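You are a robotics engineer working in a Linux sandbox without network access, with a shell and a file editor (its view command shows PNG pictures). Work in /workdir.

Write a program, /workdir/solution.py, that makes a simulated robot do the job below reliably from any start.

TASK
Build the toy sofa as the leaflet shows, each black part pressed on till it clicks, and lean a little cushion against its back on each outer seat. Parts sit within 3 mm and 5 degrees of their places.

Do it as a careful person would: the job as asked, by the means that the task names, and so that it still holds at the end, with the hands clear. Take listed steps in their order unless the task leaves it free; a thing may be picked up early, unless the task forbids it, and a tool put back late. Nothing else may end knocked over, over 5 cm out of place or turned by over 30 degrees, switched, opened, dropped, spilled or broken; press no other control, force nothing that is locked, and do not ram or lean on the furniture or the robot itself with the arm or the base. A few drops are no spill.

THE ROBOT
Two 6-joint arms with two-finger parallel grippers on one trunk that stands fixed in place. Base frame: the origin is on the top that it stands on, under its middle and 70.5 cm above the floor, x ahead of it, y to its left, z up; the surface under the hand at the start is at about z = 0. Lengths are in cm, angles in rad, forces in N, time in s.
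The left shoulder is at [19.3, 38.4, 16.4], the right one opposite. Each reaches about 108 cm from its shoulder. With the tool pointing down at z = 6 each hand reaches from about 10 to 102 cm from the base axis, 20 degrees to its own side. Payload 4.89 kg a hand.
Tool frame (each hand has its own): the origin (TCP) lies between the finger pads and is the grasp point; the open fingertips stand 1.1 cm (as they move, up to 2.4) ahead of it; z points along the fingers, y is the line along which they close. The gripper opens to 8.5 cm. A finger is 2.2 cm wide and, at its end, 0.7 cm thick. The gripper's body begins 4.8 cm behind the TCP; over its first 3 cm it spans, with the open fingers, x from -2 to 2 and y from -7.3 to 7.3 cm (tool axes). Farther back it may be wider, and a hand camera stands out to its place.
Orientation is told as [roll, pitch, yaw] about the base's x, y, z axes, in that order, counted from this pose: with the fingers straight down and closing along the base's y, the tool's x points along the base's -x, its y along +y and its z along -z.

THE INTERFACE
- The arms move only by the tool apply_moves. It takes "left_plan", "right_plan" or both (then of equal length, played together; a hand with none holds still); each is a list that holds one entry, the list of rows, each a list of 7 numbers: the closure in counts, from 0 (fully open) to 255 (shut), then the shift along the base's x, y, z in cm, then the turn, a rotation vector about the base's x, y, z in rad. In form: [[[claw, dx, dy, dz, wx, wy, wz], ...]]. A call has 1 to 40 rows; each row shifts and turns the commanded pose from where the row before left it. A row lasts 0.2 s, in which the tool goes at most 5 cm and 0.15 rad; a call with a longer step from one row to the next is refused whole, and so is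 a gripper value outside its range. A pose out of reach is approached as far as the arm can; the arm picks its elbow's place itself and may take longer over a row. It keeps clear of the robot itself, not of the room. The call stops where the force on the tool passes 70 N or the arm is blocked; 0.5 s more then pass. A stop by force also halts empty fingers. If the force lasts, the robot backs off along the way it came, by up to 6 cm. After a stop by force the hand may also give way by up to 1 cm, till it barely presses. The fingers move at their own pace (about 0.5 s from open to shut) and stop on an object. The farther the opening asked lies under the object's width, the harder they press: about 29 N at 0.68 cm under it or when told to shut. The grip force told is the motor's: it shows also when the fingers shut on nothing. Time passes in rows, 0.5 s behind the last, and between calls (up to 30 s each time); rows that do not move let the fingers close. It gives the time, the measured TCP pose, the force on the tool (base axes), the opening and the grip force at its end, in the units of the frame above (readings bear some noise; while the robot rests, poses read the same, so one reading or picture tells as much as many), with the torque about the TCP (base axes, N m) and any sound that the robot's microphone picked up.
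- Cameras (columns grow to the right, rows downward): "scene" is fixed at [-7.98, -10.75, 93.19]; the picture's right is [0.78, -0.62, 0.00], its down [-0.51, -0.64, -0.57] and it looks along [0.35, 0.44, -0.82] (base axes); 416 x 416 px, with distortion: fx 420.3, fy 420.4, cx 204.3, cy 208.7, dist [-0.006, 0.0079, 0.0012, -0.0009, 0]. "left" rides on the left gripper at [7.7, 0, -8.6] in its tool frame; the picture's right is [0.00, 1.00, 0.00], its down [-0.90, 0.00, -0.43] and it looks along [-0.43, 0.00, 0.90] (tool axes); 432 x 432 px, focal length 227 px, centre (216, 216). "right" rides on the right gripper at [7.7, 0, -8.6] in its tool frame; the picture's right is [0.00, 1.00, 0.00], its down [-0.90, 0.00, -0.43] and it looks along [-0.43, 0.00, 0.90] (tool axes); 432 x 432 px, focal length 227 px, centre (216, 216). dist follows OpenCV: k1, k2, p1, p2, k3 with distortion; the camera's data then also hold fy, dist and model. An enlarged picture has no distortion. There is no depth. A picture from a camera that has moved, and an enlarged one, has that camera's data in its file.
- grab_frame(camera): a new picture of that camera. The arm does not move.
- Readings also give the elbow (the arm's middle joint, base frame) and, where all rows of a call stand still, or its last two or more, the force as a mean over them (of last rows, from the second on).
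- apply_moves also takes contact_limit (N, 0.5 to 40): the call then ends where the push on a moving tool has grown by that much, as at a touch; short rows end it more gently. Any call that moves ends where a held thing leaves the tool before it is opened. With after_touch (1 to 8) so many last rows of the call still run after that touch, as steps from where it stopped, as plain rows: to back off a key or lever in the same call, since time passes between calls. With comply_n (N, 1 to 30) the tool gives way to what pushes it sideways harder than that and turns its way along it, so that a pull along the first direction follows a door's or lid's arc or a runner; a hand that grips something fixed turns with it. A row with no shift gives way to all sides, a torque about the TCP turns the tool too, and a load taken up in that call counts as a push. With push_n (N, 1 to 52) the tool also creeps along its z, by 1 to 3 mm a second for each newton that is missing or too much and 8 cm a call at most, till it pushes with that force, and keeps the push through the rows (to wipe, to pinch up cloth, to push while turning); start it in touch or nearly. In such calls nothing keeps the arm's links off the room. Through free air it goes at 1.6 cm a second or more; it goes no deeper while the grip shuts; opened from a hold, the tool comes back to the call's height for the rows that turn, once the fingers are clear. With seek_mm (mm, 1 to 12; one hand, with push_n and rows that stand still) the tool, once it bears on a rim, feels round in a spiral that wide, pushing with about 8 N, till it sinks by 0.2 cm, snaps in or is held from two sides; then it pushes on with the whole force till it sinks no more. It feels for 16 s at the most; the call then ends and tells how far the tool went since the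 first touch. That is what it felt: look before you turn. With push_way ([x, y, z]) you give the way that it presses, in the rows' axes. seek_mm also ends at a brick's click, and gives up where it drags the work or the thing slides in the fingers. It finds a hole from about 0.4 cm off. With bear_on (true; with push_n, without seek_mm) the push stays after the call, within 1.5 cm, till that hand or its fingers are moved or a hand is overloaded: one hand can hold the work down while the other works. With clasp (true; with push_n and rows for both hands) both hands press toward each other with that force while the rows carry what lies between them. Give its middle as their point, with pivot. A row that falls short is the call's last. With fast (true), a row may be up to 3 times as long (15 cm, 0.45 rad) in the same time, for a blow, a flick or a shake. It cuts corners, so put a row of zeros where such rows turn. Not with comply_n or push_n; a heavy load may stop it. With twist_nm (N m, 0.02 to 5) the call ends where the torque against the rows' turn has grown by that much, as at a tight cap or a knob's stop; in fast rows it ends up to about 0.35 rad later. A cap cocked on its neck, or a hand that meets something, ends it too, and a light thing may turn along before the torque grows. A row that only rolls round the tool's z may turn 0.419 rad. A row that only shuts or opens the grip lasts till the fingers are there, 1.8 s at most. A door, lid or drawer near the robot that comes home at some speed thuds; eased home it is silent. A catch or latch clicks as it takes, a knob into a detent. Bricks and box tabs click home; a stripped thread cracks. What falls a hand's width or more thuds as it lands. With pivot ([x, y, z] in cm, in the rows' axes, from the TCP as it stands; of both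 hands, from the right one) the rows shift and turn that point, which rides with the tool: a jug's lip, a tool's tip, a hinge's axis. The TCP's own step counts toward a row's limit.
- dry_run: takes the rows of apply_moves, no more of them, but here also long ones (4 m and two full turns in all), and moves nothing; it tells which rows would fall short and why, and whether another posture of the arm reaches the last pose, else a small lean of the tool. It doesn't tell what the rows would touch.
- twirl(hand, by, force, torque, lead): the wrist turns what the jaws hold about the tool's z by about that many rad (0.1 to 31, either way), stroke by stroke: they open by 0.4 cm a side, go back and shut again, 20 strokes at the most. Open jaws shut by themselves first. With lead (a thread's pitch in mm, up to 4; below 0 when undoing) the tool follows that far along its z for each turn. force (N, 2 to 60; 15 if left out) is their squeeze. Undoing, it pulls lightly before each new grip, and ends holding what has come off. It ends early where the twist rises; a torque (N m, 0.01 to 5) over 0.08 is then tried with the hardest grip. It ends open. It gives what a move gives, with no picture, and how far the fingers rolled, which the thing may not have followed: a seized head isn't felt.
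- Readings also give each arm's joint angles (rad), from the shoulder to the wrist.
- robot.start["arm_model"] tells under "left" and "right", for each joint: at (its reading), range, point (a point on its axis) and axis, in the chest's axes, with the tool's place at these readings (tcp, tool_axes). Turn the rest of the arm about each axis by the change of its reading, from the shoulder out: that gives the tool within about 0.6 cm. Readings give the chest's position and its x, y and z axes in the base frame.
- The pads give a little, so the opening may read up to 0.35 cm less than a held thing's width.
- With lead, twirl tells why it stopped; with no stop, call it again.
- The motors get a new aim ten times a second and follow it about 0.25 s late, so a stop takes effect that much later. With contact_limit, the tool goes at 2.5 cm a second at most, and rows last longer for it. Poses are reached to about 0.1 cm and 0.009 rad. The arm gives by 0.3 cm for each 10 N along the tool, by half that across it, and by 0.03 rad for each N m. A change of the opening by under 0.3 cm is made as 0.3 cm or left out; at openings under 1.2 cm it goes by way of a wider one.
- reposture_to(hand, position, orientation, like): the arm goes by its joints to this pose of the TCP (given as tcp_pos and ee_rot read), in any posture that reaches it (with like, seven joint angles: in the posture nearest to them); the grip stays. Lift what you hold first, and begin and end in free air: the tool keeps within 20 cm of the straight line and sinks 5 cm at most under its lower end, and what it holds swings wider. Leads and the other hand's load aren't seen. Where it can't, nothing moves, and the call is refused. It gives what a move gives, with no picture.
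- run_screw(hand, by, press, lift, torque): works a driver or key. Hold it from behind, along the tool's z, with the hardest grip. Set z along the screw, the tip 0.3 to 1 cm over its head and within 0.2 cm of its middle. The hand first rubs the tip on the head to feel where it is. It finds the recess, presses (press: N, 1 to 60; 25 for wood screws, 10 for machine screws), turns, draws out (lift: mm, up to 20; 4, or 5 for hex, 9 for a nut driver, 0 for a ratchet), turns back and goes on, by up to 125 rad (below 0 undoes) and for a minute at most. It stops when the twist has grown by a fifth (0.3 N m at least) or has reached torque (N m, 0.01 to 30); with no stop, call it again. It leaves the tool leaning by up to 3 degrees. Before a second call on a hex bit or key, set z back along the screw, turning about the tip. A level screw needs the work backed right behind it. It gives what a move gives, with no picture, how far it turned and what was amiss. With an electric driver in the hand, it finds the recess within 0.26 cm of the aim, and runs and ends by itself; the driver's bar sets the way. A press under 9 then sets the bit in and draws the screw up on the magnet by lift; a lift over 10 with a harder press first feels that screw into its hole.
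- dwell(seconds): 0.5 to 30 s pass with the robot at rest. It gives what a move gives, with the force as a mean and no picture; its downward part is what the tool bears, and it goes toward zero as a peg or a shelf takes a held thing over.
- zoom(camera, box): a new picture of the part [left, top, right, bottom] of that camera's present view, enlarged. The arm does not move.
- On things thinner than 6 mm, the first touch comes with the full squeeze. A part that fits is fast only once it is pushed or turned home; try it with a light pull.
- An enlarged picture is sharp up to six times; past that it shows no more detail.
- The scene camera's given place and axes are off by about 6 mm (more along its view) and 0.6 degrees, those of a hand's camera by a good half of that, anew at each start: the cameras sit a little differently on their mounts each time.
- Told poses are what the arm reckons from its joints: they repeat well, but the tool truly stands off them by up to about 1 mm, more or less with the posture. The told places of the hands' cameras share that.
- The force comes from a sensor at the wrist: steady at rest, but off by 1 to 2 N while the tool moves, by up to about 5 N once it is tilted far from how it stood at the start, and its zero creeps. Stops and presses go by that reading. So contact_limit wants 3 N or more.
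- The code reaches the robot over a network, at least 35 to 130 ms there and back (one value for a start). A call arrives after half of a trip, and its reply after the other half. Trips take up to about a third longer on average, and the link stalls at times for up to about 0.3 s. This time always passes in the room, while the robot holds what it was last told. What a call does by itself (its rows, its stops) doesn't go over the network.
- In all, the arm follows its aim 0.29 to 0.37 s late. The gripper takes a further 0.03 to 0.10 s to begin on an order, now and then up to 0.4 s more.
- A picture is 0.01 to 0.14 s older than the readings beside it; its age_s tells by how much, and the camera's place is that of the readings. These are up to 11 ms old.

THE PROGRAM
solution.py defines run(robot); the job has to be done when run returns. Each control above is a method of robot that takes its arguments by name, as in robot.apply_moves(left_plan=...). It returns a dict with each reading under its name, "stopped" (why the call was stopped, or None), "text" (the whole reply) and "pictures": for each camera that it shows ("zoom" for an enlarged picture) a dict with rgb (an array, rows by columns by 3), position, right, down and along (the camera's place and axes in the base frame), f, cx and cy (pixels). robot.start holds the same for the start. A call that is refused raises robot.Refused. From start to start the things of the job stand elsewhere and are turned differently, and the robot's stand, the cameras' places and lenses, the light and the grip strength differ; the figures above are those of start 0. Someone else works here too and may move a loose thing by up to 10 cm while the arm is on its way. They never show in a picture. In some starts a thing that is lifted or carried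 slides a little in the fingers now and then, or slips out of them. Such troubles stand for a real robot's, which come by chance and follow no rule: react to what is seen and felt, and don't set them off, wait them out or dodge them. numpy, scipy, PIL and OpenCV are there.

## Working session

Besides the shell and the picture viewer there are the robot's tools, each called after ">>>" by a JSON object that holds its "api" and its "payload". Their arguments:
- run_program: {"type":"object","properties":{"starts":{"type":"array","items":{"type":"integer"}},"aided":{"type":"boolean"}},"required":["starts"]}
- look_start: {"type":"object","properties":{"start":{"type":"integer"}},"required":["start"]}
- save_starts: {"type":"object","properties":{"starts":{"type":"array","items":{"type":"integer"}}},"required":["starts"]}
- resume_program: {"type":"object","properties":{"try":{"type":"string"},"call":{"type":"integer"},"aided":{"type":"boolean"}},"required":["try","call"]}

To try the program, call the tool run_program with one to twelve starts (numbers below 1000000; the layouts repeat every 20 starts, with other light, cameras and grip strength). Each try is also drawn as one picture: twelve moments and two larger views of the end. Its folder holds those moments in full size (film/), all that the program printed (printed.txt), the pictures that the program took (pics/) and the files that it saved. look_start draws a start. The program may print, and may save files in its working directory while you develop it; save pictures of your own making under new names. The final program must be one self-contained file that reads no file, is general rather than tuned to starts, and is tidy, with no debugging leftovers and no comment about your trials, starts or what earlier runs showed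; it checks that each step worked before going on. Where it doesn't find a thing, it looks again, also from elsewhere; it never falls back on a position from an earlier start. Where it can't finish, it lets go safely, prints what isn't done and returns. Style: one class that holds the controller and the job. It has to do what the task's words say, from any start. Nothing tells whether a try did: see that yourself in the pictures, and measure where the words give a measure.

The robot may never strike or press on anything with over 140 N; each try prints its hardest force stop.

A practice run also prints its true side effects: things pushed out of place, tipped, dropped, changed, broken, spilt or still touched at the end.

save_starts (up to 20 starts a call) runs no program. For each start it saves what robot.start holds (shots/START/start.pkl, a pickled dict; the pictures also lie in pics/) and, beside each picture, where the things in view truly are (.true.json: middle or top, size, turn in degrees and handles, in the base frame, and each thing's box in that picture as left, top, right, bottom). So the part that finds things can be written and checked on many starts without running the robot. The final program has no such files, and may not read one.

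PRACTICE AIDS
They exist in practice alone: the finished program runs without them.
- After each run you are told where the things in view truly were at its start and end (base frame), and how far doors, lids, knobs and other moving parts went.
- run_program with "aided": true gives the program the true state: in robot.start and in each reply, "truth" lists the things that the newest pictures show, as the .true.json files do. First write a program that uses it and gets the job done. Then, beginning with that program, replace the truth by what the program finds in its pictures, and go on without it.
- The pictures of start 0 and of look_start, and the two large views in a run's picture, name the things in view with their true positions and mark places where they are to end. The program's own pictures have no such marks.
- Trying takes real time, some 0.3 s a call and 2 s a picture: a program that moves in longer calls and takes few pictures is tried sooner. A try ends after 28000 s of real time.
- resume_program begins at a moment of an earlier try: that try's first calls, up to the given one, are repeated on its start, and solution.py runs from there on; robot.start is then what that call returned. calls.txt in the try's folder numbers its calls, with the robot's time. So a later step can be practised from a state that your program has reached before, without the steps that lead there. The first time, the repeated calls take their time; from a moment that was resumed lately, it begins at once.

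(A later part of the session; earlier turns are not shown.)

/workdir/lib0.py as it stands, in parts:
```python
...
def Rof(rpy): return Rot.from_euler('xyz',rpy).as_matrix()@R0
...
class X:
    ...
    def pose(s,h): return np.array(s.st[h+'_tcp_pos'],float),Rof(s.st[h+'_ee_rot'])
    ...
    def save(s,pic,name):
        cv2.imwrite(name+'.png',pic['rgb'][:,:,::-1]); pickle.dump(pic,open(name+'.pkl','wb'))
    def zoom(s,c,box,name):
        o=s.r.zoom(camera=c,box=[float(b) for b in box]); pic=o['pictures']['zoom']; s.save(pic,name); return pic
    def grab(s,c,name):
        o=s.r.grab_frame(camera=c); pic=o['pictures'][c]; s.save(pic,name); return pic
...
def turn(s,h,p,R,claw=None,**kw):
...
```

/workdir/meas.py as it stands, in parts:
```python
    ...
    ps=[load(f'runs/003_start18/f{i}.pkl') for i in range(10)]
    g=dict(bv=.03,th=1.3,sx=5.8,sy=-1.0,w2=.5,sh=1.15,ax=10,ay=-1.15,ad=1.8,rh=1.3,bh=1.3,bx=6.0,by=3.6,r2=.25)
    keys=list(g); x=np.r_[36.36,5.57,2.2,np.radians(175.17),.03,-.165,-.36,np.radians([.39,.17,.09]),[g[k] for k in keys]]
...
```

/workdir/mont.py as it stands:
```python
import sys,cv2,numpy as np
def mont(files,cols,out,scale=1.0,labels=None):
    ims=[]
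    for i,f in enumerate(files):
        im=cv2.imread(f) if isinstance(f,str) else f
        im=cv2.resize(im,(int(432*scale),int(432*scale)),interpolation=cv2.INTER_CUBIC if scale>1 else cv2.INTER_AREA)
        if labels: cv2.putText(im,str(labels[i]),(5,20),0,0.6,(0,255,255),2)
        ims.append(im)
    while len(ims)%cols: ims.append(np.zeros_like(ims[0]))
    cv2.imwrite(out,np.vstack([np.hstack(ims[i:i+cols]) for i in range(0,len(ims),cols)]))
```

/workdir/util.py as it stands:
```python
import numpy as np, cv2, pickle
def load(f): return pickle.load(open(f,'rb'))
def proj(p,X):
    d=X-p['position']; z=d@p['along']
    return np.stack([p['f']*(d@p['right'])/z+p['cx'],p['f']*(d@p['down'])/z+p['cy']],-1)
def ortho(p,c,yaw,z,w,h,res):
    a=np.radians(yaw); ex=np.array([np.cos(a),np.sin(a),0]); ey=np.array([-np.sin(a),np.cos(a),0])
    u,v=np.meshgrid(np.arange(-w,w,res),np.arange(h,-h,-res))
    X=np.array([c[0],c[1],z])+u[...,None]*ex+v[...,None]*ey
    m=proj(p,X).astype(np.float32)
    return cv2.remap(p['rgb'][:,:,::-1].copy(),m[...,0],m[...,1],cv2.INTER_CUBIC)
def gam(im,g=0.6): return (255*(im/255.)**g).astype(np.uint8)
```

View /workdir/v/a.png

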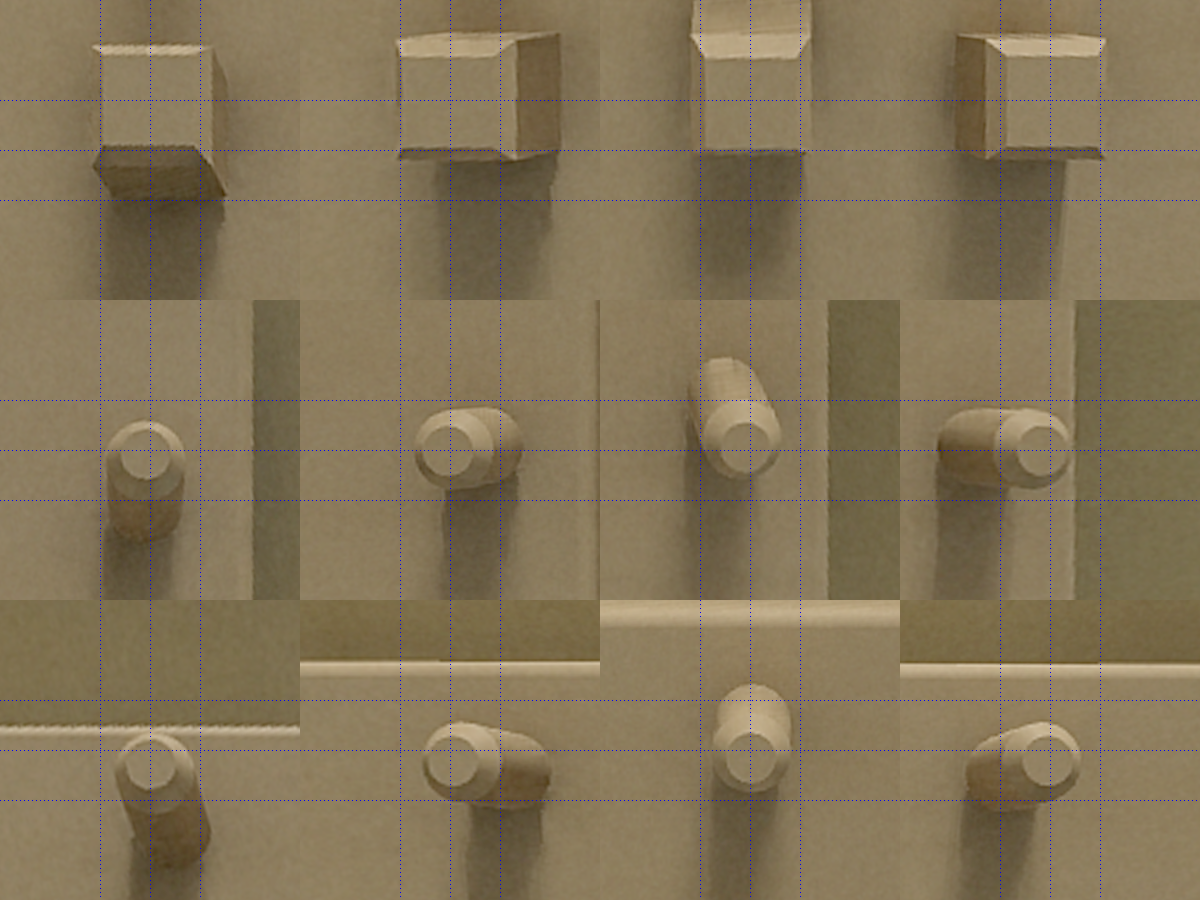

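```bash
cd /workdir; sed -i 's/sy=-1.0,w2=.5,sh=1.15,ax=10,ay=-1.15/sy=-.6,w2=.45,sh=1.1,ax=9.95,ay=-1.1/; s/by=3.6/by=3.5/' meas.py; python3 meas.py | tail -2
cat lib0.py > solution.py; cat >> solution.py <<'E'
def brief(o):
    keep=[l for l in o['text'].split('\n') if not any(k in l for k in('left_','chest','joint','elbow'))]
    print('   ',' | '.join(keep),'| stopped:',o['stopped'])
def run(robot):
    x=X(robot); h='right'
    x.turn('left',[30,38,35],Rof([0,0,0]))
    F=np.array([36.36,5.57,2.2]); fy=np.radians(175.2); RF=Rot.from_euler('z',fy).as_matrix()
    x.turn(h,[40,-10,32],Rof([0,0,0]))
    def mv(rows,**kw):
        o=robot.apply_moves(right_plan=[rows],**kw); x.st.update(o); brief(o); return o
    seats=[([23.5,-16.2],83),([32.4,-12.8],-98),([40.5,-17.0],-101)]
    for i,((sx,sy),yaw) in enumerate(seats):
        yaw=(yaw+45)%90-45
        R=Rof([0,0,np.radians(yaw)])
        x.turn(h,[sx,sy,12],R,claw=0)
        x.turn(h,[sx,sy,3.2],R,claw=40)
        x.grab(h,f'pre{i}')
        x.claw[h]=255; mv([[255,0,0,0,0,0,0]]*3)
        x.turn(h,[sx,sy,12],R)
        T=F+RF@[5.8*(1-i),-.6,0]+[[0,0,0],[.12,.08,0],[.3,-.2,0]][i]
        R=Rof([0,0,fy-np.pi])
        x.turn(h,T+[0,0,10],R)
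        x.grab(h,f'held{i}')
        x.zoom(h,[126,170,306,350],f'heldz{i}')
        x.turn(h,T+[0,0,4.4],R)
        o=mv([[255,0,0,-.2,0,0,0]]*12,contact_limit=5)
        if i==0:
            for k in range(3): o=mv([[255,0,0,0,0,0,0]]*8,push_n=[15,30,48][k])
        else:
            o=mv([[255,0,0,0,0,0,0]]*3,push_n=45,seek_mm=5)
        print(list(o))
        x.claw[h]=60; mv([[60,0,0,0,0,0,0]]*3)
        p,R=x.pose(h); x.turn(h,p+[0,0,10],R)
        o=robot.grab_frame(camera=h); x.save(o['pictures'][h],f'after{i}')
        print([t for t in o['truth'] if 'seat' in t['name'] or 'frame' in t['name']][0:1],[(t['centre'],t['yaw'],t['tilt']) for t in o['truth'] if 'seat' in t['name']])
E
```

```text
6 0.0074 [36.361  5.573  2.233] 175.23 [ 0.019 -0.183 -0.376] [0.37 0.18 0.04]
{'bv': -0.004, 'th': 1.296, 'sx': 5.802, 'sy': -0.616, 'w2': 0.454, 'sh': 1.146, 'ax': 9.955, 'ay': -1.117, 'ad': 1.803, 'rh': 1.239, 'bh': 1.244, 'bx': 6.002, 'by': 3.489, 'r2': 0.246}
```

>>> {"api": "run_program", "payload": {"starts": [18], "aided": true}}

```text
start 18: the program ran to its end; ended at 77 s after 46 calls; force stops 1, the hardest at 70 N; side effects: none; picture: runs/004_start18/film.png
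truly, at the start (base frame, cm): toy sofa frame middle [36.4, 5.5, 1.8], turned 175.0 degrees; toy cushion middle [47.9, -13.0, 2.8], turned -99.0 degrees; toy cushion middle [46.8, -20.3, 2.8], turned -99.0 degrees; toy sofa seat middle [23.5, -16.2, 1.5], turned 83.0 degrees; toy sofa seat middle [32.4, -12.8, 1.5], turned -98.0 degrees; toy sofa seat middle [40.5, -17.0, 1.5], turned -101.0 degrees; toy sofa arm middle [22.8, 29.5, 1.6], turned 171.0 degrees; toy sofa arm middle [10.1, 19.3, 1.1], turned -10.0 degrees; toy sofa back middle [34.8, 30.7, 4.2], turned 91.0 degrees; toy head roll middle [28.0, 32.9, 1.7], turned 78.0 degrees; toy sofa leaflet middle [64.7, -2.9, 13.3], turned -87.0 degrees; green and orange spiky ball middle [57.9, 36.9, 5.9], turned 11.0 degrees; teal fish ball middle [47.8, 38.4, 5.2], turned -90.0 degrees; grey plush raccoon middle [72.0, 32.6, 9.0]; pink and blue spiky ball middle [53.6, 46.9, 5.9], turned 13.0 degrees; clear scalloped dish middle [53.1, 40.8, 1.5], turned -90.0 degrees
truly, at the end (base frame, cm): toy sofa frame middle [36.2, 5.1, 1.8], turned 175.0 degrees; toy cushion middle [48.0, -13.0, 2.8], turned -99.0 degrees; toy cushion middle [46.8, -20.3, 2.8], turned -99.0 degrees; toy sofa seat middle [30.5, 6.2, 3.4], turned 85.0 degrees; toy sofa seat middle [36.3, 5.7, 3.4], turned -96.0 degrees; toy sofa seat middle [42.1, 5.2, 3.4], turned -96.0 degrees; toy sofa arm middle [22.8, 29.5, 1.6], turned 171.0 degrees; toy sofa arm middle [10.1, 19.3, 1.1], turned -10.0 degrees; toy sofa back middle [34.8, 30.7, 4.2], turned 91.0 degrees; toy head roll middle [28.0, 32.9, 1.7], turned 78.0 degrees; toy sofa leaflet middle [64.7, -2.9, 13.3], turned -87.0 degrees; tray of sofa seats middle [35.0, -14.7, 0.8],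 turned -99.0 degrees; tray of sofa arms middle [28.3, 31.6, 0.7], turned -90.0 degrees; teal fish ball middle [47.8, 38.4, 5.2], turned -90.0 degrees; green and orange spiky ball middle [57.9, 36.9, 5.9], turned 11.0 degrees; pink and blue spiky ball middle [53.6, 46.9, 5.9], turned 13.0 degrees
truly, parts that move: left birch drawer slides from 0 (shut) to 304 (open) mm: 0 at the start, 0 to 0 on the way, 0 at the end; top grey drawer slides from 0 (shut) to 296 (open) mm: 0 at the start, 0 to 0 on the way, 0 at the end
4.9 | right_tcp_pos: [42.55, 5.43, 6.79] | right_ee_rot: [-0.003, -0.003, -0.085] | right_wrist_force: [0.5, 0.2, -0.2] | right_wrist_torque: [-0.01, -0.06, 0.02] | right_grip_width: 5.61 | right_finger_force: 26.9 | stops so far: 1, the hardest at 70 N | stopped in row 3 (right hand): the force on the tool changed by as much as was asked; the commanded pose now lies on the row's line, as far along as the tool got | stopped: stopped in row 3 (right hand): the force on the tool changed by as much as was asked; the commanded pose now lies on the row's line, as far along as the tool got
    t: 72.6 | right_tcp_pos: [42.06, 5.61, 4.64] | right_ee_rot: [-0.073, -0.003, -0.089] | right_wrist_force: [-1.2, -2.6, 2.3] | right_mean force: [-0.94, -0.46, 13.82] | right_wrist_torque: [0.02, 0.09, 0.17] | right_grip_width: 5.68 | right_finger_force: 27.4 | the right tool went since the first touch: [-0.44, 0.17, -2.17] | heard: snap | stops so far: 1, the hardest at 70 N | stopped in row 3 (right hand): it sank and bears again, or is held from two sides; the commanded pose is now the measured one | stopped: stopped in row 3 (right hand): it sank and bears again, or is held from two sides; the commanded pose is now the measured one
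['stopped', 'text', 't', 'left_tcp_pos', 'left_ee_rot', 'left_wrist_force', 'left_mean force', 'left_wrist_torque', 'left_grip_width', 'left_finger_force', 'left_joint angles', 'left_elbow', 'right_tcp_pos', 'right_ee_rot', 'right_wrist_force', 'right_mean force', 'right_wrist_torque', 'right_grip_width', 'right_finger_force', 'right_joint angles', 'right_elbow', "right joints allow a turn about the tool's z of", 'the right tool went since the first touch', 'chest position', 'chest axes', 'heard', 'stops so far', 'stopped in row 3 (right hand)', 'truth', 'pictures']
    t: 74.6 | right_tcp_pos: [42.06, 5.64, 4.61] | right_ee_rot: [-0.07, -0.003, -0.087] | right_wrist_force: [-0.4, 1.3, -0.2] | right_mean force: [-0.32, 0.91, -0.25] | right_wrist_torque: [0.0, -0.01, 0.02] | right_grip_width: 6.56 | right_finger_force: 0.1 | stops so far: 1, the hardest at 70 N | stopped: None
turn right [42.06  5.64 14.61] [-0.07  -0.003 -0.087] -> [42.06, 5.62, 14.57] [-0.07, -0.003, -0.087] None dq 0.002
[{'name': 'toy sofa frame', 'centre': [36.2, 5.1, 1.8], 'size': [22.2, 9.4, 3.5], 'yaw': 175.0, 'tilt': 0, 'foot_top_z': [0.0, 3.5]}] [([30.5, 6.2, 3.4], 85.0, 0), ([36.3, 5.7, 3.4], -96.0, 0), ([42.1, 5.2, 3.4], -96.0, 0), ([35.0, -14.7, 0.8], -99.0, 0)]
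```

```bash
cd /workdir; grep -v "^\['stopped" runs/004_start18/printed.txt | sed 's/right_//g; s/| stopped: .*//; s/stops so far[^|]*|//' | cut -c1-420; python3 -c "
from mont import *
from util import gam
d='runs/004_start18/'
mont([gam(cv2.imread(d+n+'.png')) for n in 'pre0 held0 heldz0 after2'.split()],4,'v/a.png',1)
"
```

```text
turn left [30. 38. 35.] [0. 0. 0.] -> [30.01, 37.95, 34.97] [0.0, 0.0, 0.0] None dq 0.003
turn right [ 40. -10.  32.] [0. 0. 0.] -> [39.98, -9.96, 32.05] [0.002, -0.002, -0.002] None dq 0.002
turn right [ 23.5 -16.2  12. ] [ 0.     0.    -0.122] -> [23.45, -16.21, 11.95] [0.002, 0.002, -0.117] None dq 0.007
turn right [ 23.5 -16.2   3.2] [ 0.     0.    -0.122] -> [23.48, -16.22, 3.27] [-0.007, -0.002, -0.125] None dq 0.008
    t: 10.5 | tcp_pos: [23.51, -16.22, 3.35] | ee_rot: [-0.002, -0.002, -0.126] | wrist_force: [-2.3, -0.8, 5.0] | mean force: [-1.53, -0.35, 3.11] | wrist_torque: [0.14, -0.12, 0.05] | grip_width: 5.61 | finger_force: 28.2 
turn right [ 23.5 -16.2  12. ] [ 0.     0.    -0.122] -> [23.51, -16.19, 11.87] [-0.003, 0.002, -0.126] None dq 0.005
turn right [30.63  6.65 12.2 ] [ 0.     0.    -0.084] -> [30.68, 6.7, 12.25] [-0.002, 0.005, -0.084] None dq 0.006
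turn right [30.63  6.65  6.6 ] [ 0.     0.    -0.084] -> [30.65, 6.65, 6.56] [0.002, -0.004, -0.084] None dq 0.007
    t: 18.0 | tcp_pos: [30.66, 6.65, 6.51] | ee_rot: [0.002, -0.004, -0.084] | wrist_force: [0.2, 0.1, -0.6] | wrist_torque: [-0.05, -0.01, 0.0] | grip_width: 5.61 | finger_force: 27.2 | stopped in row 3 (right hand): the force on the tool changed by as much as was asked; the commanded pose now lies on the row's line, as far along as the tool got 
    t: 20.3 | tcp_pos: [30.64, 6.63, 6.31] | ee_rot: [0.002, -0.002, -0.082] | wrist_force: [-1.8, -1.0, 1.4] | mean force: [-2.78, -3.47, 13.53] | wrist_torque: [0.03, -0.06, -0.01] | grip_width: 5.61 | finger_force: 28.1 
    t: 22.6 | tcp_pos: [30.67, 6.63, 5.24] | ee_rot: [0.0, -0.005, -0.086] | wrist_force: [-6.1, -7.3, 29.8] | mean force: [-5.19, -5.54, 22.39] | wrist_torque: [-0.23, 0.1, 0.01] | grip_width: 5.61 | finger_force: 28.1 | heard: snap 
    t: 24.0 | tcp_pos: [30.67, 6.56, 4.85] | ee_rot: [-0.016, -0.003, -0.086] | wrist_force: [-0.7, -0.1, 1.4] | mean force: [-7.25, -7.31, 34.75] | wrist_torque: [-0.21, -0.13, 0.03] | grip_width: 5.61 | finger_force: 28.1 |  stopped in row 3 (right hand): the force on the tool passed its limit at 70 N (the readings are from after the stop); the commanded pose is now the measured one 
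    t: 25.5 | tcp_pos: [30.67, 6.57, 4.85] | ee_rot: [-0.014, -0.003, -0.086] | wrist_force: [0.0, 0.8, -0.7] | mean force: [0.01, 0.55, -0.44] | wrist_torque: [0.01, -0.08, 0.03] | grip_width: 6.53 | finger_force: 0.0 | stops so far: 1, the hardest at 70 N 
turn right [30.67  6.57 14.85] [-0.014 -0.003 -0.086] -> [30.66, 6.61, 14.85] [-0.012, -0.005, -0.085] None dq 0.003
[{'name': 'toy sofa frame', 'centre': [36.3, 5.3, 1.8], 'size': [22.2, 9.4, 3.5], 'yaw': 176.0, 'tilt': 0, 'foot_top_z': [0.0, 3.5]}] [([30.6, 6.3, 3.4], 86.0, 0), ([32.4, -12.8, 1.5], -98.0, 0), ([40.5, -17.0, 1.5], -101.0, 0), ([35.0, -14.7, 0.8], -99.0, 0)]
turn right [ 32.4 -12.8  12. ] [ 0.    0.   -0.14] -> [32.4, -12.76, 12.01] [0.002, 0.0, -0.138] None dq 0.001
turn right [ 32.4 -12.8   3.2] [ 0.    0.   -0.14] -> [32.44, -12.84, 3.22] [0.002, -0.002, -0.138] None dq 0.003
    t: 33.2 | tcp_pos: [32.45, -12.83, 3.23] | ee_rot: [0.002, -0.002, -0.138] | wrist_force: [-0.7, 0.8, 3.3] | mean force: [-0.63, 0.18, 2.27] | wrist_torque: [-0.09, -0.14, 0.02] | grip_width: 5.61 | finger_force: 27.7 | stops so far: 1, the hardest at 70 N 
turn right [ 32.4 -12.8  12. ] [ 0.    0.   -0.14] -> [32.38, -12.86, 11.96] [0.002, 0.0, -0.147] None dq 0.006
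turn right [36.53  6.25 12.2 ] [ 0.     0.    -0.084] -> [36.5, 6.29, 12.24] [0.0, -0.002, -0.084] None dq 0.002
turn right [36.53  6.25  6.6 ] [ 0.     0.    -0.084] -> [36.57, 6.22, 6.54] [-0.003, 0.001, -0.084] None dq 0.005
    t: 40.8 | tcp_pos: [36.58, 6.21, 6.16] | ee_rot: [-0.003, 0.001, -0.084] | wrist_force: [0.2, 0.6, 0.1] | wrist_torque: [-0.06, -0.02, 0.02] | grip_width: 5.61 | finger_force: 27.1 |  stopped in row 5 (right hand): the force on the tool changed by as much as was asked; the commanded pose now lies on the row's line, as far along as the tool got 
    t: 48.0 | tcp_pos: [36.4, 5.93, 4.42] | ee_rot: [0.0, 0.0, -0.084] | wrist_force: [-1.2, -0.4, 2.2] | mean force: [-1.08, -0.5, 11.22] | wrist_torque: [-0.01, -0.22, 0.0] | grip_width: 5.61 | finger_force: 28.3 | the right tool went since the first touch: [-0.18, -0.3, -1.76] | heard: snap |  stopped in row 3 (right hand): it sank and bears again, or is held from two sides; the commanded pose is now the measured 
    t: 49.6 | tcp_pos: [36.39, 5.93, 4.39] | ee_rot: [0.0, 0.0, -0.084] | wrist_force: [-0.8, 0.4, 0.2] | mean force: [-0.92, 0.53, 0.11] | wrist_torque: [-0.05, -0.13, 0.0] | grip_width: 6.53 | finger_force: 0.0 | stops so far: 1, the hardest at 70 N 
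turn right [36.39  5.93 14.39] [ 0.     0.    -0.084] -> [36.38, 5.9, 14.37] [0.0, 0.0, -0.084] None dq 0.002
[{'name': 'toy sofa frame', 'centre': [36.3, 5.3, 1.8], 'size': [22.2, 9.4, 3.5], 'yaw': 176.0, 'tilt': 0, 'foot_top_z': [0.0, 3.5]}] [([30.6, 6.3, 3.4], 86.0, 0), ([36.3, 5.9, 3.4], -95.0, 0), ([40.5, -17.0, 1.5], -101.0, 0), ([35.0, -14.7, 0.8], -99.0, 0)]
turn right [ 40.5 -17.   12. ] [ 0.     0.    -0.192] -> [40.53, -17.0, 12.03] [0.001, -0.004, -0.194] None dq 0.004
turn right [ 40.5 -17.    3.2] [ 0.     0.    -0.192] -> [40.46, -17.03, 3.22] [-0.002, 0.003, -0.194] None dq 0.005
    t: 57.5 | tcp_pos: [40.45, -17.03, 3.24] | ee_rot: [-0.002, 0.003, -0.194] | wrist_force: [-0.2, 1.0, -0.1] | mean force: [-0.41, 0.54, 0.72] | wrist_torque: [-0.1, -0.06, 0.01] | grip_width: 5.61 | finger_force: 28.0 | stops so far: 1, the hardest at 70 N 
turn right [ 40.5 -17.   12. ] [ 0.     0.    -0.192] -> [40.51, -16.94, 11.95] [0.0, 0.002, -0.185] None dq 0.007
turn right [42.49  5.48 12.2 ] [ 0.     0.    -0.084] -> [42.51, 5.52, 12.22] [0.003, 0.002, -0.085] None dq 0.004
turn right [42.49  5.48  6.6 ] [ 0.     0.    -0.084] -> [42.53, 5.43, 6.81] [-0.005, -0.001, -0.084] None dq 0.008
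    t: 64.9 | tcp_pos: [42.55, 5.43, 6.79] | ee_rot: [-0.003, -0.003, -0.085] | wrist_force: [0.5, 0.2, -0.2] | wrist_torque: [-0.01, -0.06, 0.02] | grip_width: 5.61 | finger_force: 26.9 |  stopped in row 3 (right hand): the force on the tool changed by as much as was asked; the commanded pose now lies on the row's line, as far along as the tool got 
    t: 72.6 | tcp_pos: [42.06, 5.61, 4.64] | ee_rot: [-0.073, -0.003, -0.089] | wrist_force: [-1.2, -2.6, 2.3] | mean force: [-0.94, -0.46, 13.82] | wrist_torque: [0.02, 0.09, 0.17] | grip_width: 5.68 | finger_force: 27.4 | the right tool went since the first touch: [-0.44, 0.17, -2.17] | heard: snap |  stopped in row 3 (right hand): it sank and bears again, or is held from two sides; the commanded pose is now the me
    t: 74.6 | tcp_pos: [42.06, 5.64, 4.61] | ee_rot: [-0.07, -0.003, -0.087] | wrist_force: [-0.4, 1.3, -0.2] | mean force: [-0.32, 0.91, -0.25] | wrist_torque: [0.0, -0.01, 0.02] | grip_width: 6.56 | finger_force: 0.1 | stops so far: 1, the hardest at 70 N 
turn right [42.06  5.64 14.61] [-0.07  -0.003 -0.087] -> [42.06, 5.62, 14.57] [-0.07, -0.003, -0.087] None dq 0.002
[{'name': 'toy sofa frame', 'centre': [36.2, 5.1, 1.8], 'size': [22.2, 9.4, 3.5], 'yaw': 175.0, 'tilt': 0, 'foot_top_z': [0.0, 3.5]}] [([30.5, 6.2, 3.4], 85.0, 0), ([36.3, 5.7, 3.4], -96.0, 0), ([42.1, 5.2, 3.4], -96.0, 0), ([35.0, -14.7, 0.8], -99.0, 0)]
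```

View /workdir/v/a.png

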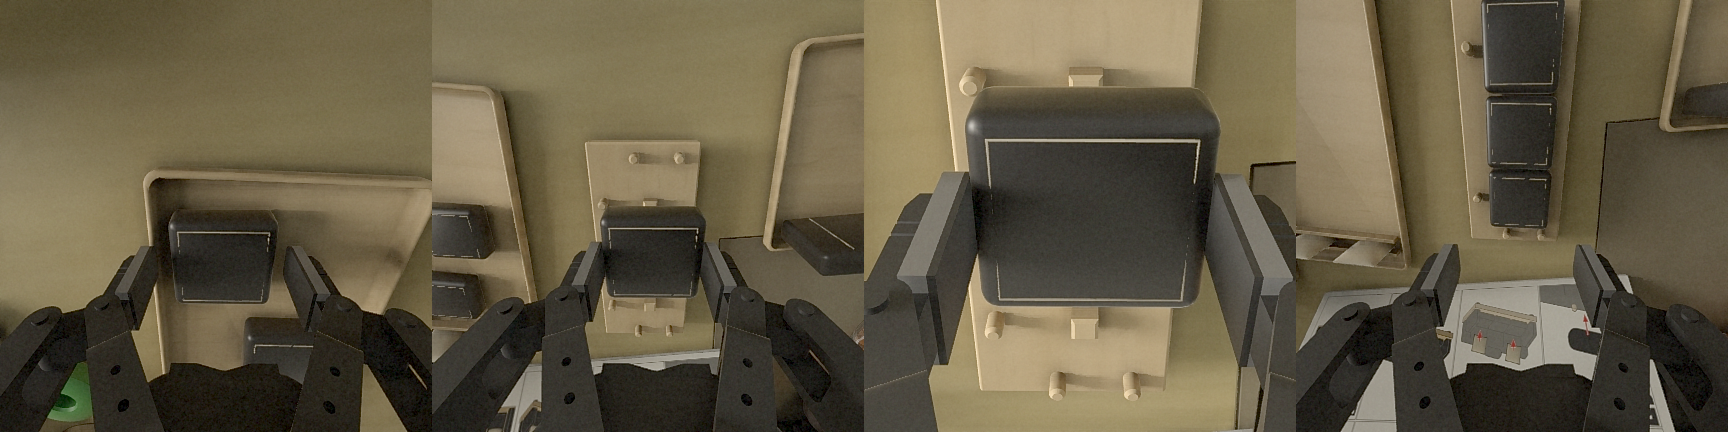

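```bash
cd /workdir; ls runs/004_start18/film | head -20; python3 -c "
from mont import *
from util import gam
d='runs/004_start18/'
mont([gam(cv2.imread(d+n+'.png')) for n in 'heldz0 heldz1 heldz2'.split()],3,'v/a.png',1)
"; cat runs/004_start18/calls.txt | sed -n 36,46p
```

```text
00_0s.png
01_7s.png
02_12s.png
03_24s.png
04_30s.png
05_35s.png
06_41s.png
07_48s.png
08_54s.png
09_65s.png
10_73s.png
11_77s.png
36 57.5 s apply_moves
37 59.2 s apply_moves
38 61.8 s apply_moves
39 61.9 s grab_frame
40 62.0 s zoom
41 63.7 s apply_moves
42 64.9 s apply_moves
43 72.6 s apply_moves
44 74.6 s apply_moves
45 76.5 s apply_moves
46 76.6 s grab_frame
```

View /workdir/v/a.png

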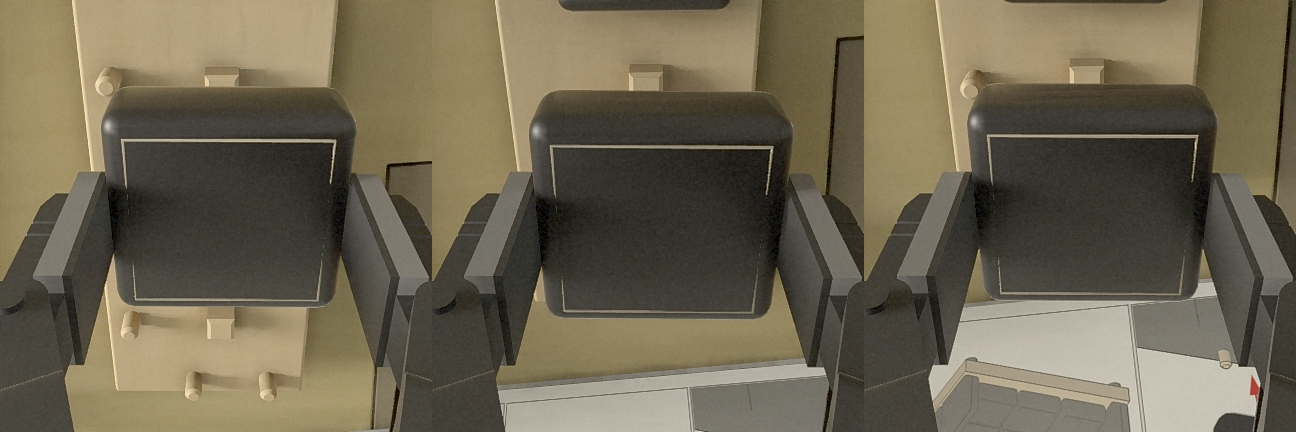

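```bash
cd /workdir
python3 - <<'E'
import json,pickle,numpy as np,collections
names=collections.defaultdict(list)
for s in range(20):
    for x in json.load(open(f'shots/{s}/pics/000_scene.true.json'))['things']:
        if 'toy ' not in x['name']: names[x['name']].append((s,x['centre'],x.get('size')))
for k,v in names.items(): print(k,v[0][2],[(a,b[:2]) for a,b,c in v][:20 if 'teal' in k else 3])
def ray(s,u,v):
    p=pickle.load(open(f'shots/{s}/start.pkl','rb'))['pictures']['scene']
    return p['position'],p['along']+p['right']*(u-p['cx'])/p['f']+p['down']*(v-p['cy'])/p['f']
for s,pts in ((4,[(155,150),(153,20),(258,20)]),(6,[(152,150),(152,20),(255,20)]),(15,[(140,100),(133,20),(228,20)])):
    for u,v in pts:
        o,d=ray(s,u,v); print(s,u,v,[(o+d*(y-o[1])/d[1]).round(0) for y in (55,65)])
E
```

```text
teal fish ball [9.5, 9.5, 9.5] [(0, [47.8, 68.4]), (1, [42.8, 33.4]), (2, [42.8, 33.4]), (3, [42.8, 33.4]), (4, [47.8, 33.4]), (5, [47.8, 38.4]), (6, [47.8, 33.4]), (8, [42.8, 33.4]), (9, [47.8, 38.4]), (10, [42.8, 33.4]), (11, [47.8, 38.4]), (13, [47.8, 38.4]), (15, [42.8, 33.4]), (16, [47.8, 38.4]), (17, [42.8, 73.4]), (18, [47.8, 38.4])]
tray of sofa arms [27.0, 18.0, 1.4] [(0, [28.0, 62.5])]
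yellow stacking ring [8.4, 8.4, 1.8] [(0, [50.0, -2.5]), (2, [45.0, -37.5]), (3, [45.0, -37.5])]
pink and blue spiky ball [10.9, 10.9, 10.9] [(0, [53.6, 76.9]), (1, [48.5, 41.9]), (2, [48.5, 41.9])]
orange stacking ring [9.6, 9.6, 1.8] [(0, [50.0, -2.5]), (3, [45.0, -37.5]), (4, [50.0, -37.5])]
green stacking ring [7.2, 7.2, 1.8] [(0, [36.5, -1.5]), (12, [36.5, -11.5]), (14, [36.5, 8.5])]
green and orange spiky ball [10.9, 10.9, 10.9] [(1, [52.9, 31.9]), (2, [52.9, 31.9]), (3, [52.9, 31.9])]
grey plush raccoon None [(1, [66.9, 27.6]), (2, [66.9, 27.6]), (3, [66.9, 27.6])]
red plush dog None [(1, [66.7, 45.6]), (5, [71.7, 50.6]), (6, [71.7, 45.6])]
clear scalloped dish [22.6, 22.6, 3.0] [(3, [48.1, 35.8]), (6, [53.1, 35.8]), (11, [53.1, 40.8])]
red stacking ring [10.8, 10.8, 1.8] [(7, [45.0, 2.5]), (12, [50.0, -12.5]), (14, [50.0, 7.5])]
ring stacker [12.0, 12.0, 14.3] [(7, [45.0, 2.5]), (12, [50.0, -12.5]), (14, [50.0, 7.5])]
shape sorter lid None [(7, [41.3, -16.5]), (14, [46.3, -11.5])]
tray of sofa seats [15.0, 32.0, 1.6] [(12, [34.5, 3.5])]
4 155 150 [array([30., 55., 15.]), array([35., 65.,  7.])]
4 153 20 [array([33., 55., 74.]), array([38., 65., 70.])]
4 258 20 [array([82., 55., 64.]), array([89., 65., 59.])]
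6 152 150 [array([28., 55., 23.]), array([32., 65., 19.])]
6 152 20 [array([30., 55., 78.]), array([34., 65., 77.])]
6 255 20 [array([80., 55., 76.]), array([86., 65., 75.])]
15 140 100 [array([27., 55., 42.]), array([30., 65., 37.])]
15 133 20 [array([26., 55., 76.]), array([30., 65., 72.])]
15 228 20 [array([68., 55., 70.]), array([74., 65., 66.])]
```

```bash
cd /workdir; mkdir -p src; cat > src/a_geom.py <<'E'
"""Builds the toy sofa with two arms and their hand cameras. Lengths are in cm, angles in rad."""
import itertools
from types import SimpleNamespace as Record

import cv2
import numpy as np
from scipy.spatial.transform import Rotation

# ---------------------------------------------------------------- poses

HANDS = ("right", "left")
UP = np.array([0.0, 0.0, 1.0])
FINGERS_DOWN = np.diag([-1.0, 1.0, -1.0])
MIRROR = np.diag([1.0, -1.0, 1.0, 1.0])


def pose(position=(0, 0, 0), rotation=None):
    matrix = np.eye(4)
    matrix[:3, 3] = position
    if rotation is not None:
        matrix[:3, :3] = rotation
    return matrix


def spin(vector):
    return cv2.Rodrigues(np.asarray(vector, float))[0]


def spin_of(rotation):
    return Rotation.from_matrix(rotation).as_rotvec()


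def flat_pose(x, y, z, yaw):
    return pose((x, y, z), spin(UP * yaw))


def yaw_of(matrix):
    return np.arctan2(matrix[1, 0], matrix[0, 0])


def inverse(matrix):
    return pose(-matrix[:3, :3].T @ matrix[:3, 3], matrix[:3, :3].T)


def carry(matrix, points):
    return np.asarray(points, float) @ matrix[:3, :3].T + matrix[:3, 3]


def shifted(matrix, shift):
    return pose(matrix[:3, 3] + shift, matrix[:3, :3])


def unit(vector):
    return vector / (np.linalg.norm(vector, axis=-1, keepdims=True) + 1e-12)


def apart(a, b):
    """Distance and angle between two poses."""
    cosine = (np.trace(a[:3, :3].T @ b[:3, :3]) - 1) / 2
    return np.linalg.norm(a[:3, 3] - b[:3, 3]), np.arccos(np.clip(cosine, -1, 1))


def line(a, b, step=4.5, turn=0.13):
    """The poses on the straight way from a to b, without a."""
    shift, twist = b[:3, 3] - a[:3, 3], spin_of(b[:3, :3] @ a[:3, :3].T)
    count = int(max(1, np.ceil(np.linalg.norm(shift) / step), np.ceil(np.linalg.norm(twist) / turn)))
    return [pose(a[:3, 3] + shift * k / count, spin(twist * k / count) @ a[:3, :3]) for k in range(1, count + 1)]


def box_distance(points, place, half):
    """Signed distance of points from a box."""
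    excess = np.abs((points - place[:3, 3]) @ place[:3, :3]) - half
    return np.linalg.norm(np.maximum(excess, 0), axis=-1) + np.minimum(excess.max(-1), 0)


CORNERS = np.array(list(itertools.product((-1.0, 1.0), repeat=3)))

# ---------------------------------------------------------------- the robot's body

# The right arm's measures; the left arm is its mirror image.
SHOULDER = np.array([6.0, -42.0, 16.4])
UPPER_ARM, FOREARM, SIDE_STEP, WRIST_STEP, TOOL_LENGTH = 42.5, 39.2, 13.4, 10.0, 24.2
JOINT_LOW = np.array([-2.9, -1.55, 0.25, -1.05, 0.35, -2.98])
JOINT_HIGH = np.array([2.9, 1.85, 2.82, 4.6, 2.79, 2.98])
CAMERA_PLACE = np.array([7.7, 0.0, -8.6])
CAMERA_ALONG = np.array([-0.4305, 0.0, 0.9026])
FULL_OPENING = 8.5
MAST = np.array([[0, 0, 3, 5.2], [0, 0, 9, 4.5], [6, 0, 13.5, 3.6], [0, 0, 14, 4], [-6, 0, 13.5, 3.6]]
                + [[-0.33 * k, 0, 15 + k, 3.2] for k in range(4, 70, 4)])


def joints_for(hand, tool):
    """Joint angles for a tool pose with the elbow up, or None if it is out of reach."""
    if hand == "left":
        tool = MIRROR @ tool @ MIRROR
    (xx, _, zx, px), (xy, _, zy, py), (xz, _, zz, pz) = tool[:3].tolist()
    dx, dy, dz = (px - TOOL_LENGTH * zx - SHOULDER[0], py - TOOL_LENGTH * zy - SHOULDER[1],
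                  pz - TOOL_LENGTH * zz - SHOULDER[2])
    radius = np.hypot(dx, dy)
    if radius < SIDE_STEP + 2.5:
        return None
    pan = np.arctan2(dy, dx) - np.arcsin(SIDE_STEP / radius)
    c, s = np.cos(pan), np.sin(pan)
    z_out, z_side, x_out, x_side = zx * c + zy * s, zy * c - zx * s, xx * c + xy * s, xy * c - xx * s
    pitch = np.arctan2(-z_out, -zz)
    cp, sp = np.cos(pitch), np.sin(pitch)
    out, high = dx * c + dy * s - WRIST_STEP * cp, dz + WRIST_STEP * sp
    cosine = (out ** 2 + high ** 2 - UPPER_ARM ** 2 - FOREARM ** 2) / (2 * UPPER_ARM * FOREARM)
    if abs(cosine) > 1:
        return None
    elbow = np.arccos(cosine)
    lift = np.arctan2(out, high) - np.arctan2(FOREARM * np.sin(elbow), UPPER_ARM + FOREARM * cosine)
    side = np.arccos(np.clip(z_side, -1, 1))
    roll = np.arctan2(x_side * np.sin(side) + z_side * (x_out * sp + xz * cp), xz * sp - x_out * cp)
    angles = np.array([pan, lift, elbow, lift + elbow - pitch, side, roll])
    return angles if np.all(angles > JOINT_LOW) and np.all(angles < JOINT_HIGH) else None


def arm_shape(hand, angles):
    """Tool poses (N, 4, 4) and the arm's covering spheres (N, M, 4) for rows of joint angles."""
    pan, lift, elbow, wrist, side, roll = np.atleast_2d(angles).T[:, :, None]
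    out = np.hstack([np.cos(pan), np.sin(pan), 0 * pan])
    left = np.hstack([-np.sin(pan), np.cos(pan), 0 * pan])
    pitch = lift + elbow - wrist
    link = np.cos(pitch) * out - np.sin(pitch) * UP
    z = np.cos(side) * left - np.sin(side) * (np.sin(pitch) * out + np.cos(pitch) * UP)
    x = -np.cos(roll) * link - np.sin(roll) * np.cross(z, link)
    top = SHOULDER + 0 * out
    bend = top + UPPER_ARM * (np.sin(lift) * out + np.cos(lift) * UP)
    end = bend + FOREARM * (np.sin(lift + elbow) * out + np.cos(lift + elbow) * UP)
    centre = end + SIDE_STEP * left + WRIST_STEP * link
    tools = np.tile(np.eye(4), (len(out), 1, 1))
    tools[:, :3] = np.stack([x, np.cross(z, x), z, centre + TOOL_LENGTH * z], -1)
    balls = [(top - 13 * UP, 7.6), (top - 6 * UP, 6.2), (top + UP, 6.3), (top + 7 * left, 6.1), (top + 14.5 * left, 6.4)]
    balls += [(top + 13.8 * left + (bend - top) * k / 7, 6.2 if k in (1, 7) else 5.2) for k in range(1, 8)]
    balls += [(bend + 7 * left, 6.0), (bend + left, 6.0)]
    balls += [(bend + 0.7 * left + (end - bend) * k / 7, 4.6) for k in range(1, 7)]
    balls += [(end + k * left, 4.5) for k in (-1, 6.5, SIDE_STEP)]
    balls += [(centre - k * link, 4.5) for k in (11.5, 5)] + [(centre + k * z, 4.5) for k in (-1.5, 4, 9)]
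    spheres = np.stack([np.hstack([place, np.full((len(out), 1), radius)]) for place, radius in balls], 1)
    if hand == "left":
        return MIRROR @ tools @ MIRROR, spheres * [1, -1, 1, 1]
    return tools, spheres


TRUNK_SPHERES, WRIST_SPHERES = 12, 20   # the spheres up to the elbow, and from the wrist on


def tip_reach(opening):
    """How far the fingertips stand ahead of the TCP."""
    return 1.1 + 5.715 * (np.sqrt(1 - (opening / 11.43 - 0.11) ** 2) - 0.774)


def hand_spheres(opening):
    """Covering spheres of the gripper and its camera in the tool's frame; the first 18 are the pads."""
    y, tip = opening / 2, tip_reach(opening)
    pads = [[x, s * (y + 0.38), tip - z, 0.38] for s in (-1, 1) for z in (0.38, 1.4, 2.6) for x in (-0.72, 0, 0.72)]
    links = [row for s in (-1, 1) for row in
             ([0, s * (y + 0.9), tip - 4.4, 1.4], [0, s * (y + 1.1), -5.6, 2.0], [0, s * 3.6, -8.0, 2.3])]
    body = [[0, 0, -8.8, 4.0], [0, 0, -12, 4.2], [7.9, 0, -9.8, 2.9], [5, 0, -11.5, 2.2]]
    return np.array(pads + links + body)


PAD_SPHERES = 18


def box_spheres(half, radius=0.9):
    """Spheres that fill a box."""
    axes = [np.linspace(radius - h, h - radius, max(2, int(2 * h / 1.3))) for h in half]
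    return np.array([[x, y, z, radius] for x in axes[0] for y in axes[1] for z in axes[2]])


def moved_spheres(tools, spheres):
    centres = spheres[:, :3] @ tools[:, :3, :3].transpose(0, 2, 1) + tools[:, None, :3, 3]
    return np.concatenate([centres, np.broadcast_to(spheres[:, 3:], centres.shape[:2] + (1,))], -1)


def sphere_gap(a, b):
    """Least gap between two sets of spheres, for each pose of a path."""
    a, b = a[..., :, None, :], b[..., None, :, :]
    return (np.linalg.norm(a[..., :3] - b[..., :3], axis=-1) - a[..., 3] - b[..., 3]).min((-1, -2))
E
python3 - <<'E'
exec(open('src/a_geom.py').read())
import pickle
rng=np.random.default_rng(0)
for h in HANDS:
    q=rng.uniform([-1,0,.5,1,.6,-2.9],[1,.8,2,2,2.5,2.9],(300,6)); T,S=arm_shape(h,q); e=[]
    for a,b in zip(q,T):
        r=joints_for(h,b); e.append(np.abs(r-a).max() if r is not None else -1)
    e=np.array(e); print(h,(e>1e-6).sum(),(e<0).sum(),S.shape)
for s in (0,7):
  st=pickle.load(open(f'shots/{s}/start.pkl','rb'))
  for h in HANDS:
    q=np.delete(st[h+'_joint angles'],2); T,S=arm_shape(h,q); print(T[0,:3,3].round(2),st[h+'_tcp_pos'],Rotation.from_matrix(T[0,:3,:3]@FINGERS_DOWN).as_euler('xyz').round(3))
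print([round(tip_reach(o),2) for o in (0,2.2,5.6,8.5)])
E
```

```text
right 0 0 (300, 28, 4)
left 0 0 (300, 28, 4)
[38.72  3.72 34.95] [38.67, 3.7, 34.93] [ 0.    -0.001 -0.   ]
[29.09 76.73 26.55] [29.15, 76.68, 26.46] [ 0.001 -0.     0.002]
[56.11  0.42 30.9 ] [56.13, 0.43, 30.97] [-0.    -0.     0.001]
[35.09 89.3  34.37] [35.1, 89.26, 34.33] [ 0.003 -0.003 -0.001]
[np.float64(2.36), np.float64(2.37), np.float64(1.96), np.float64(1.1)]
```

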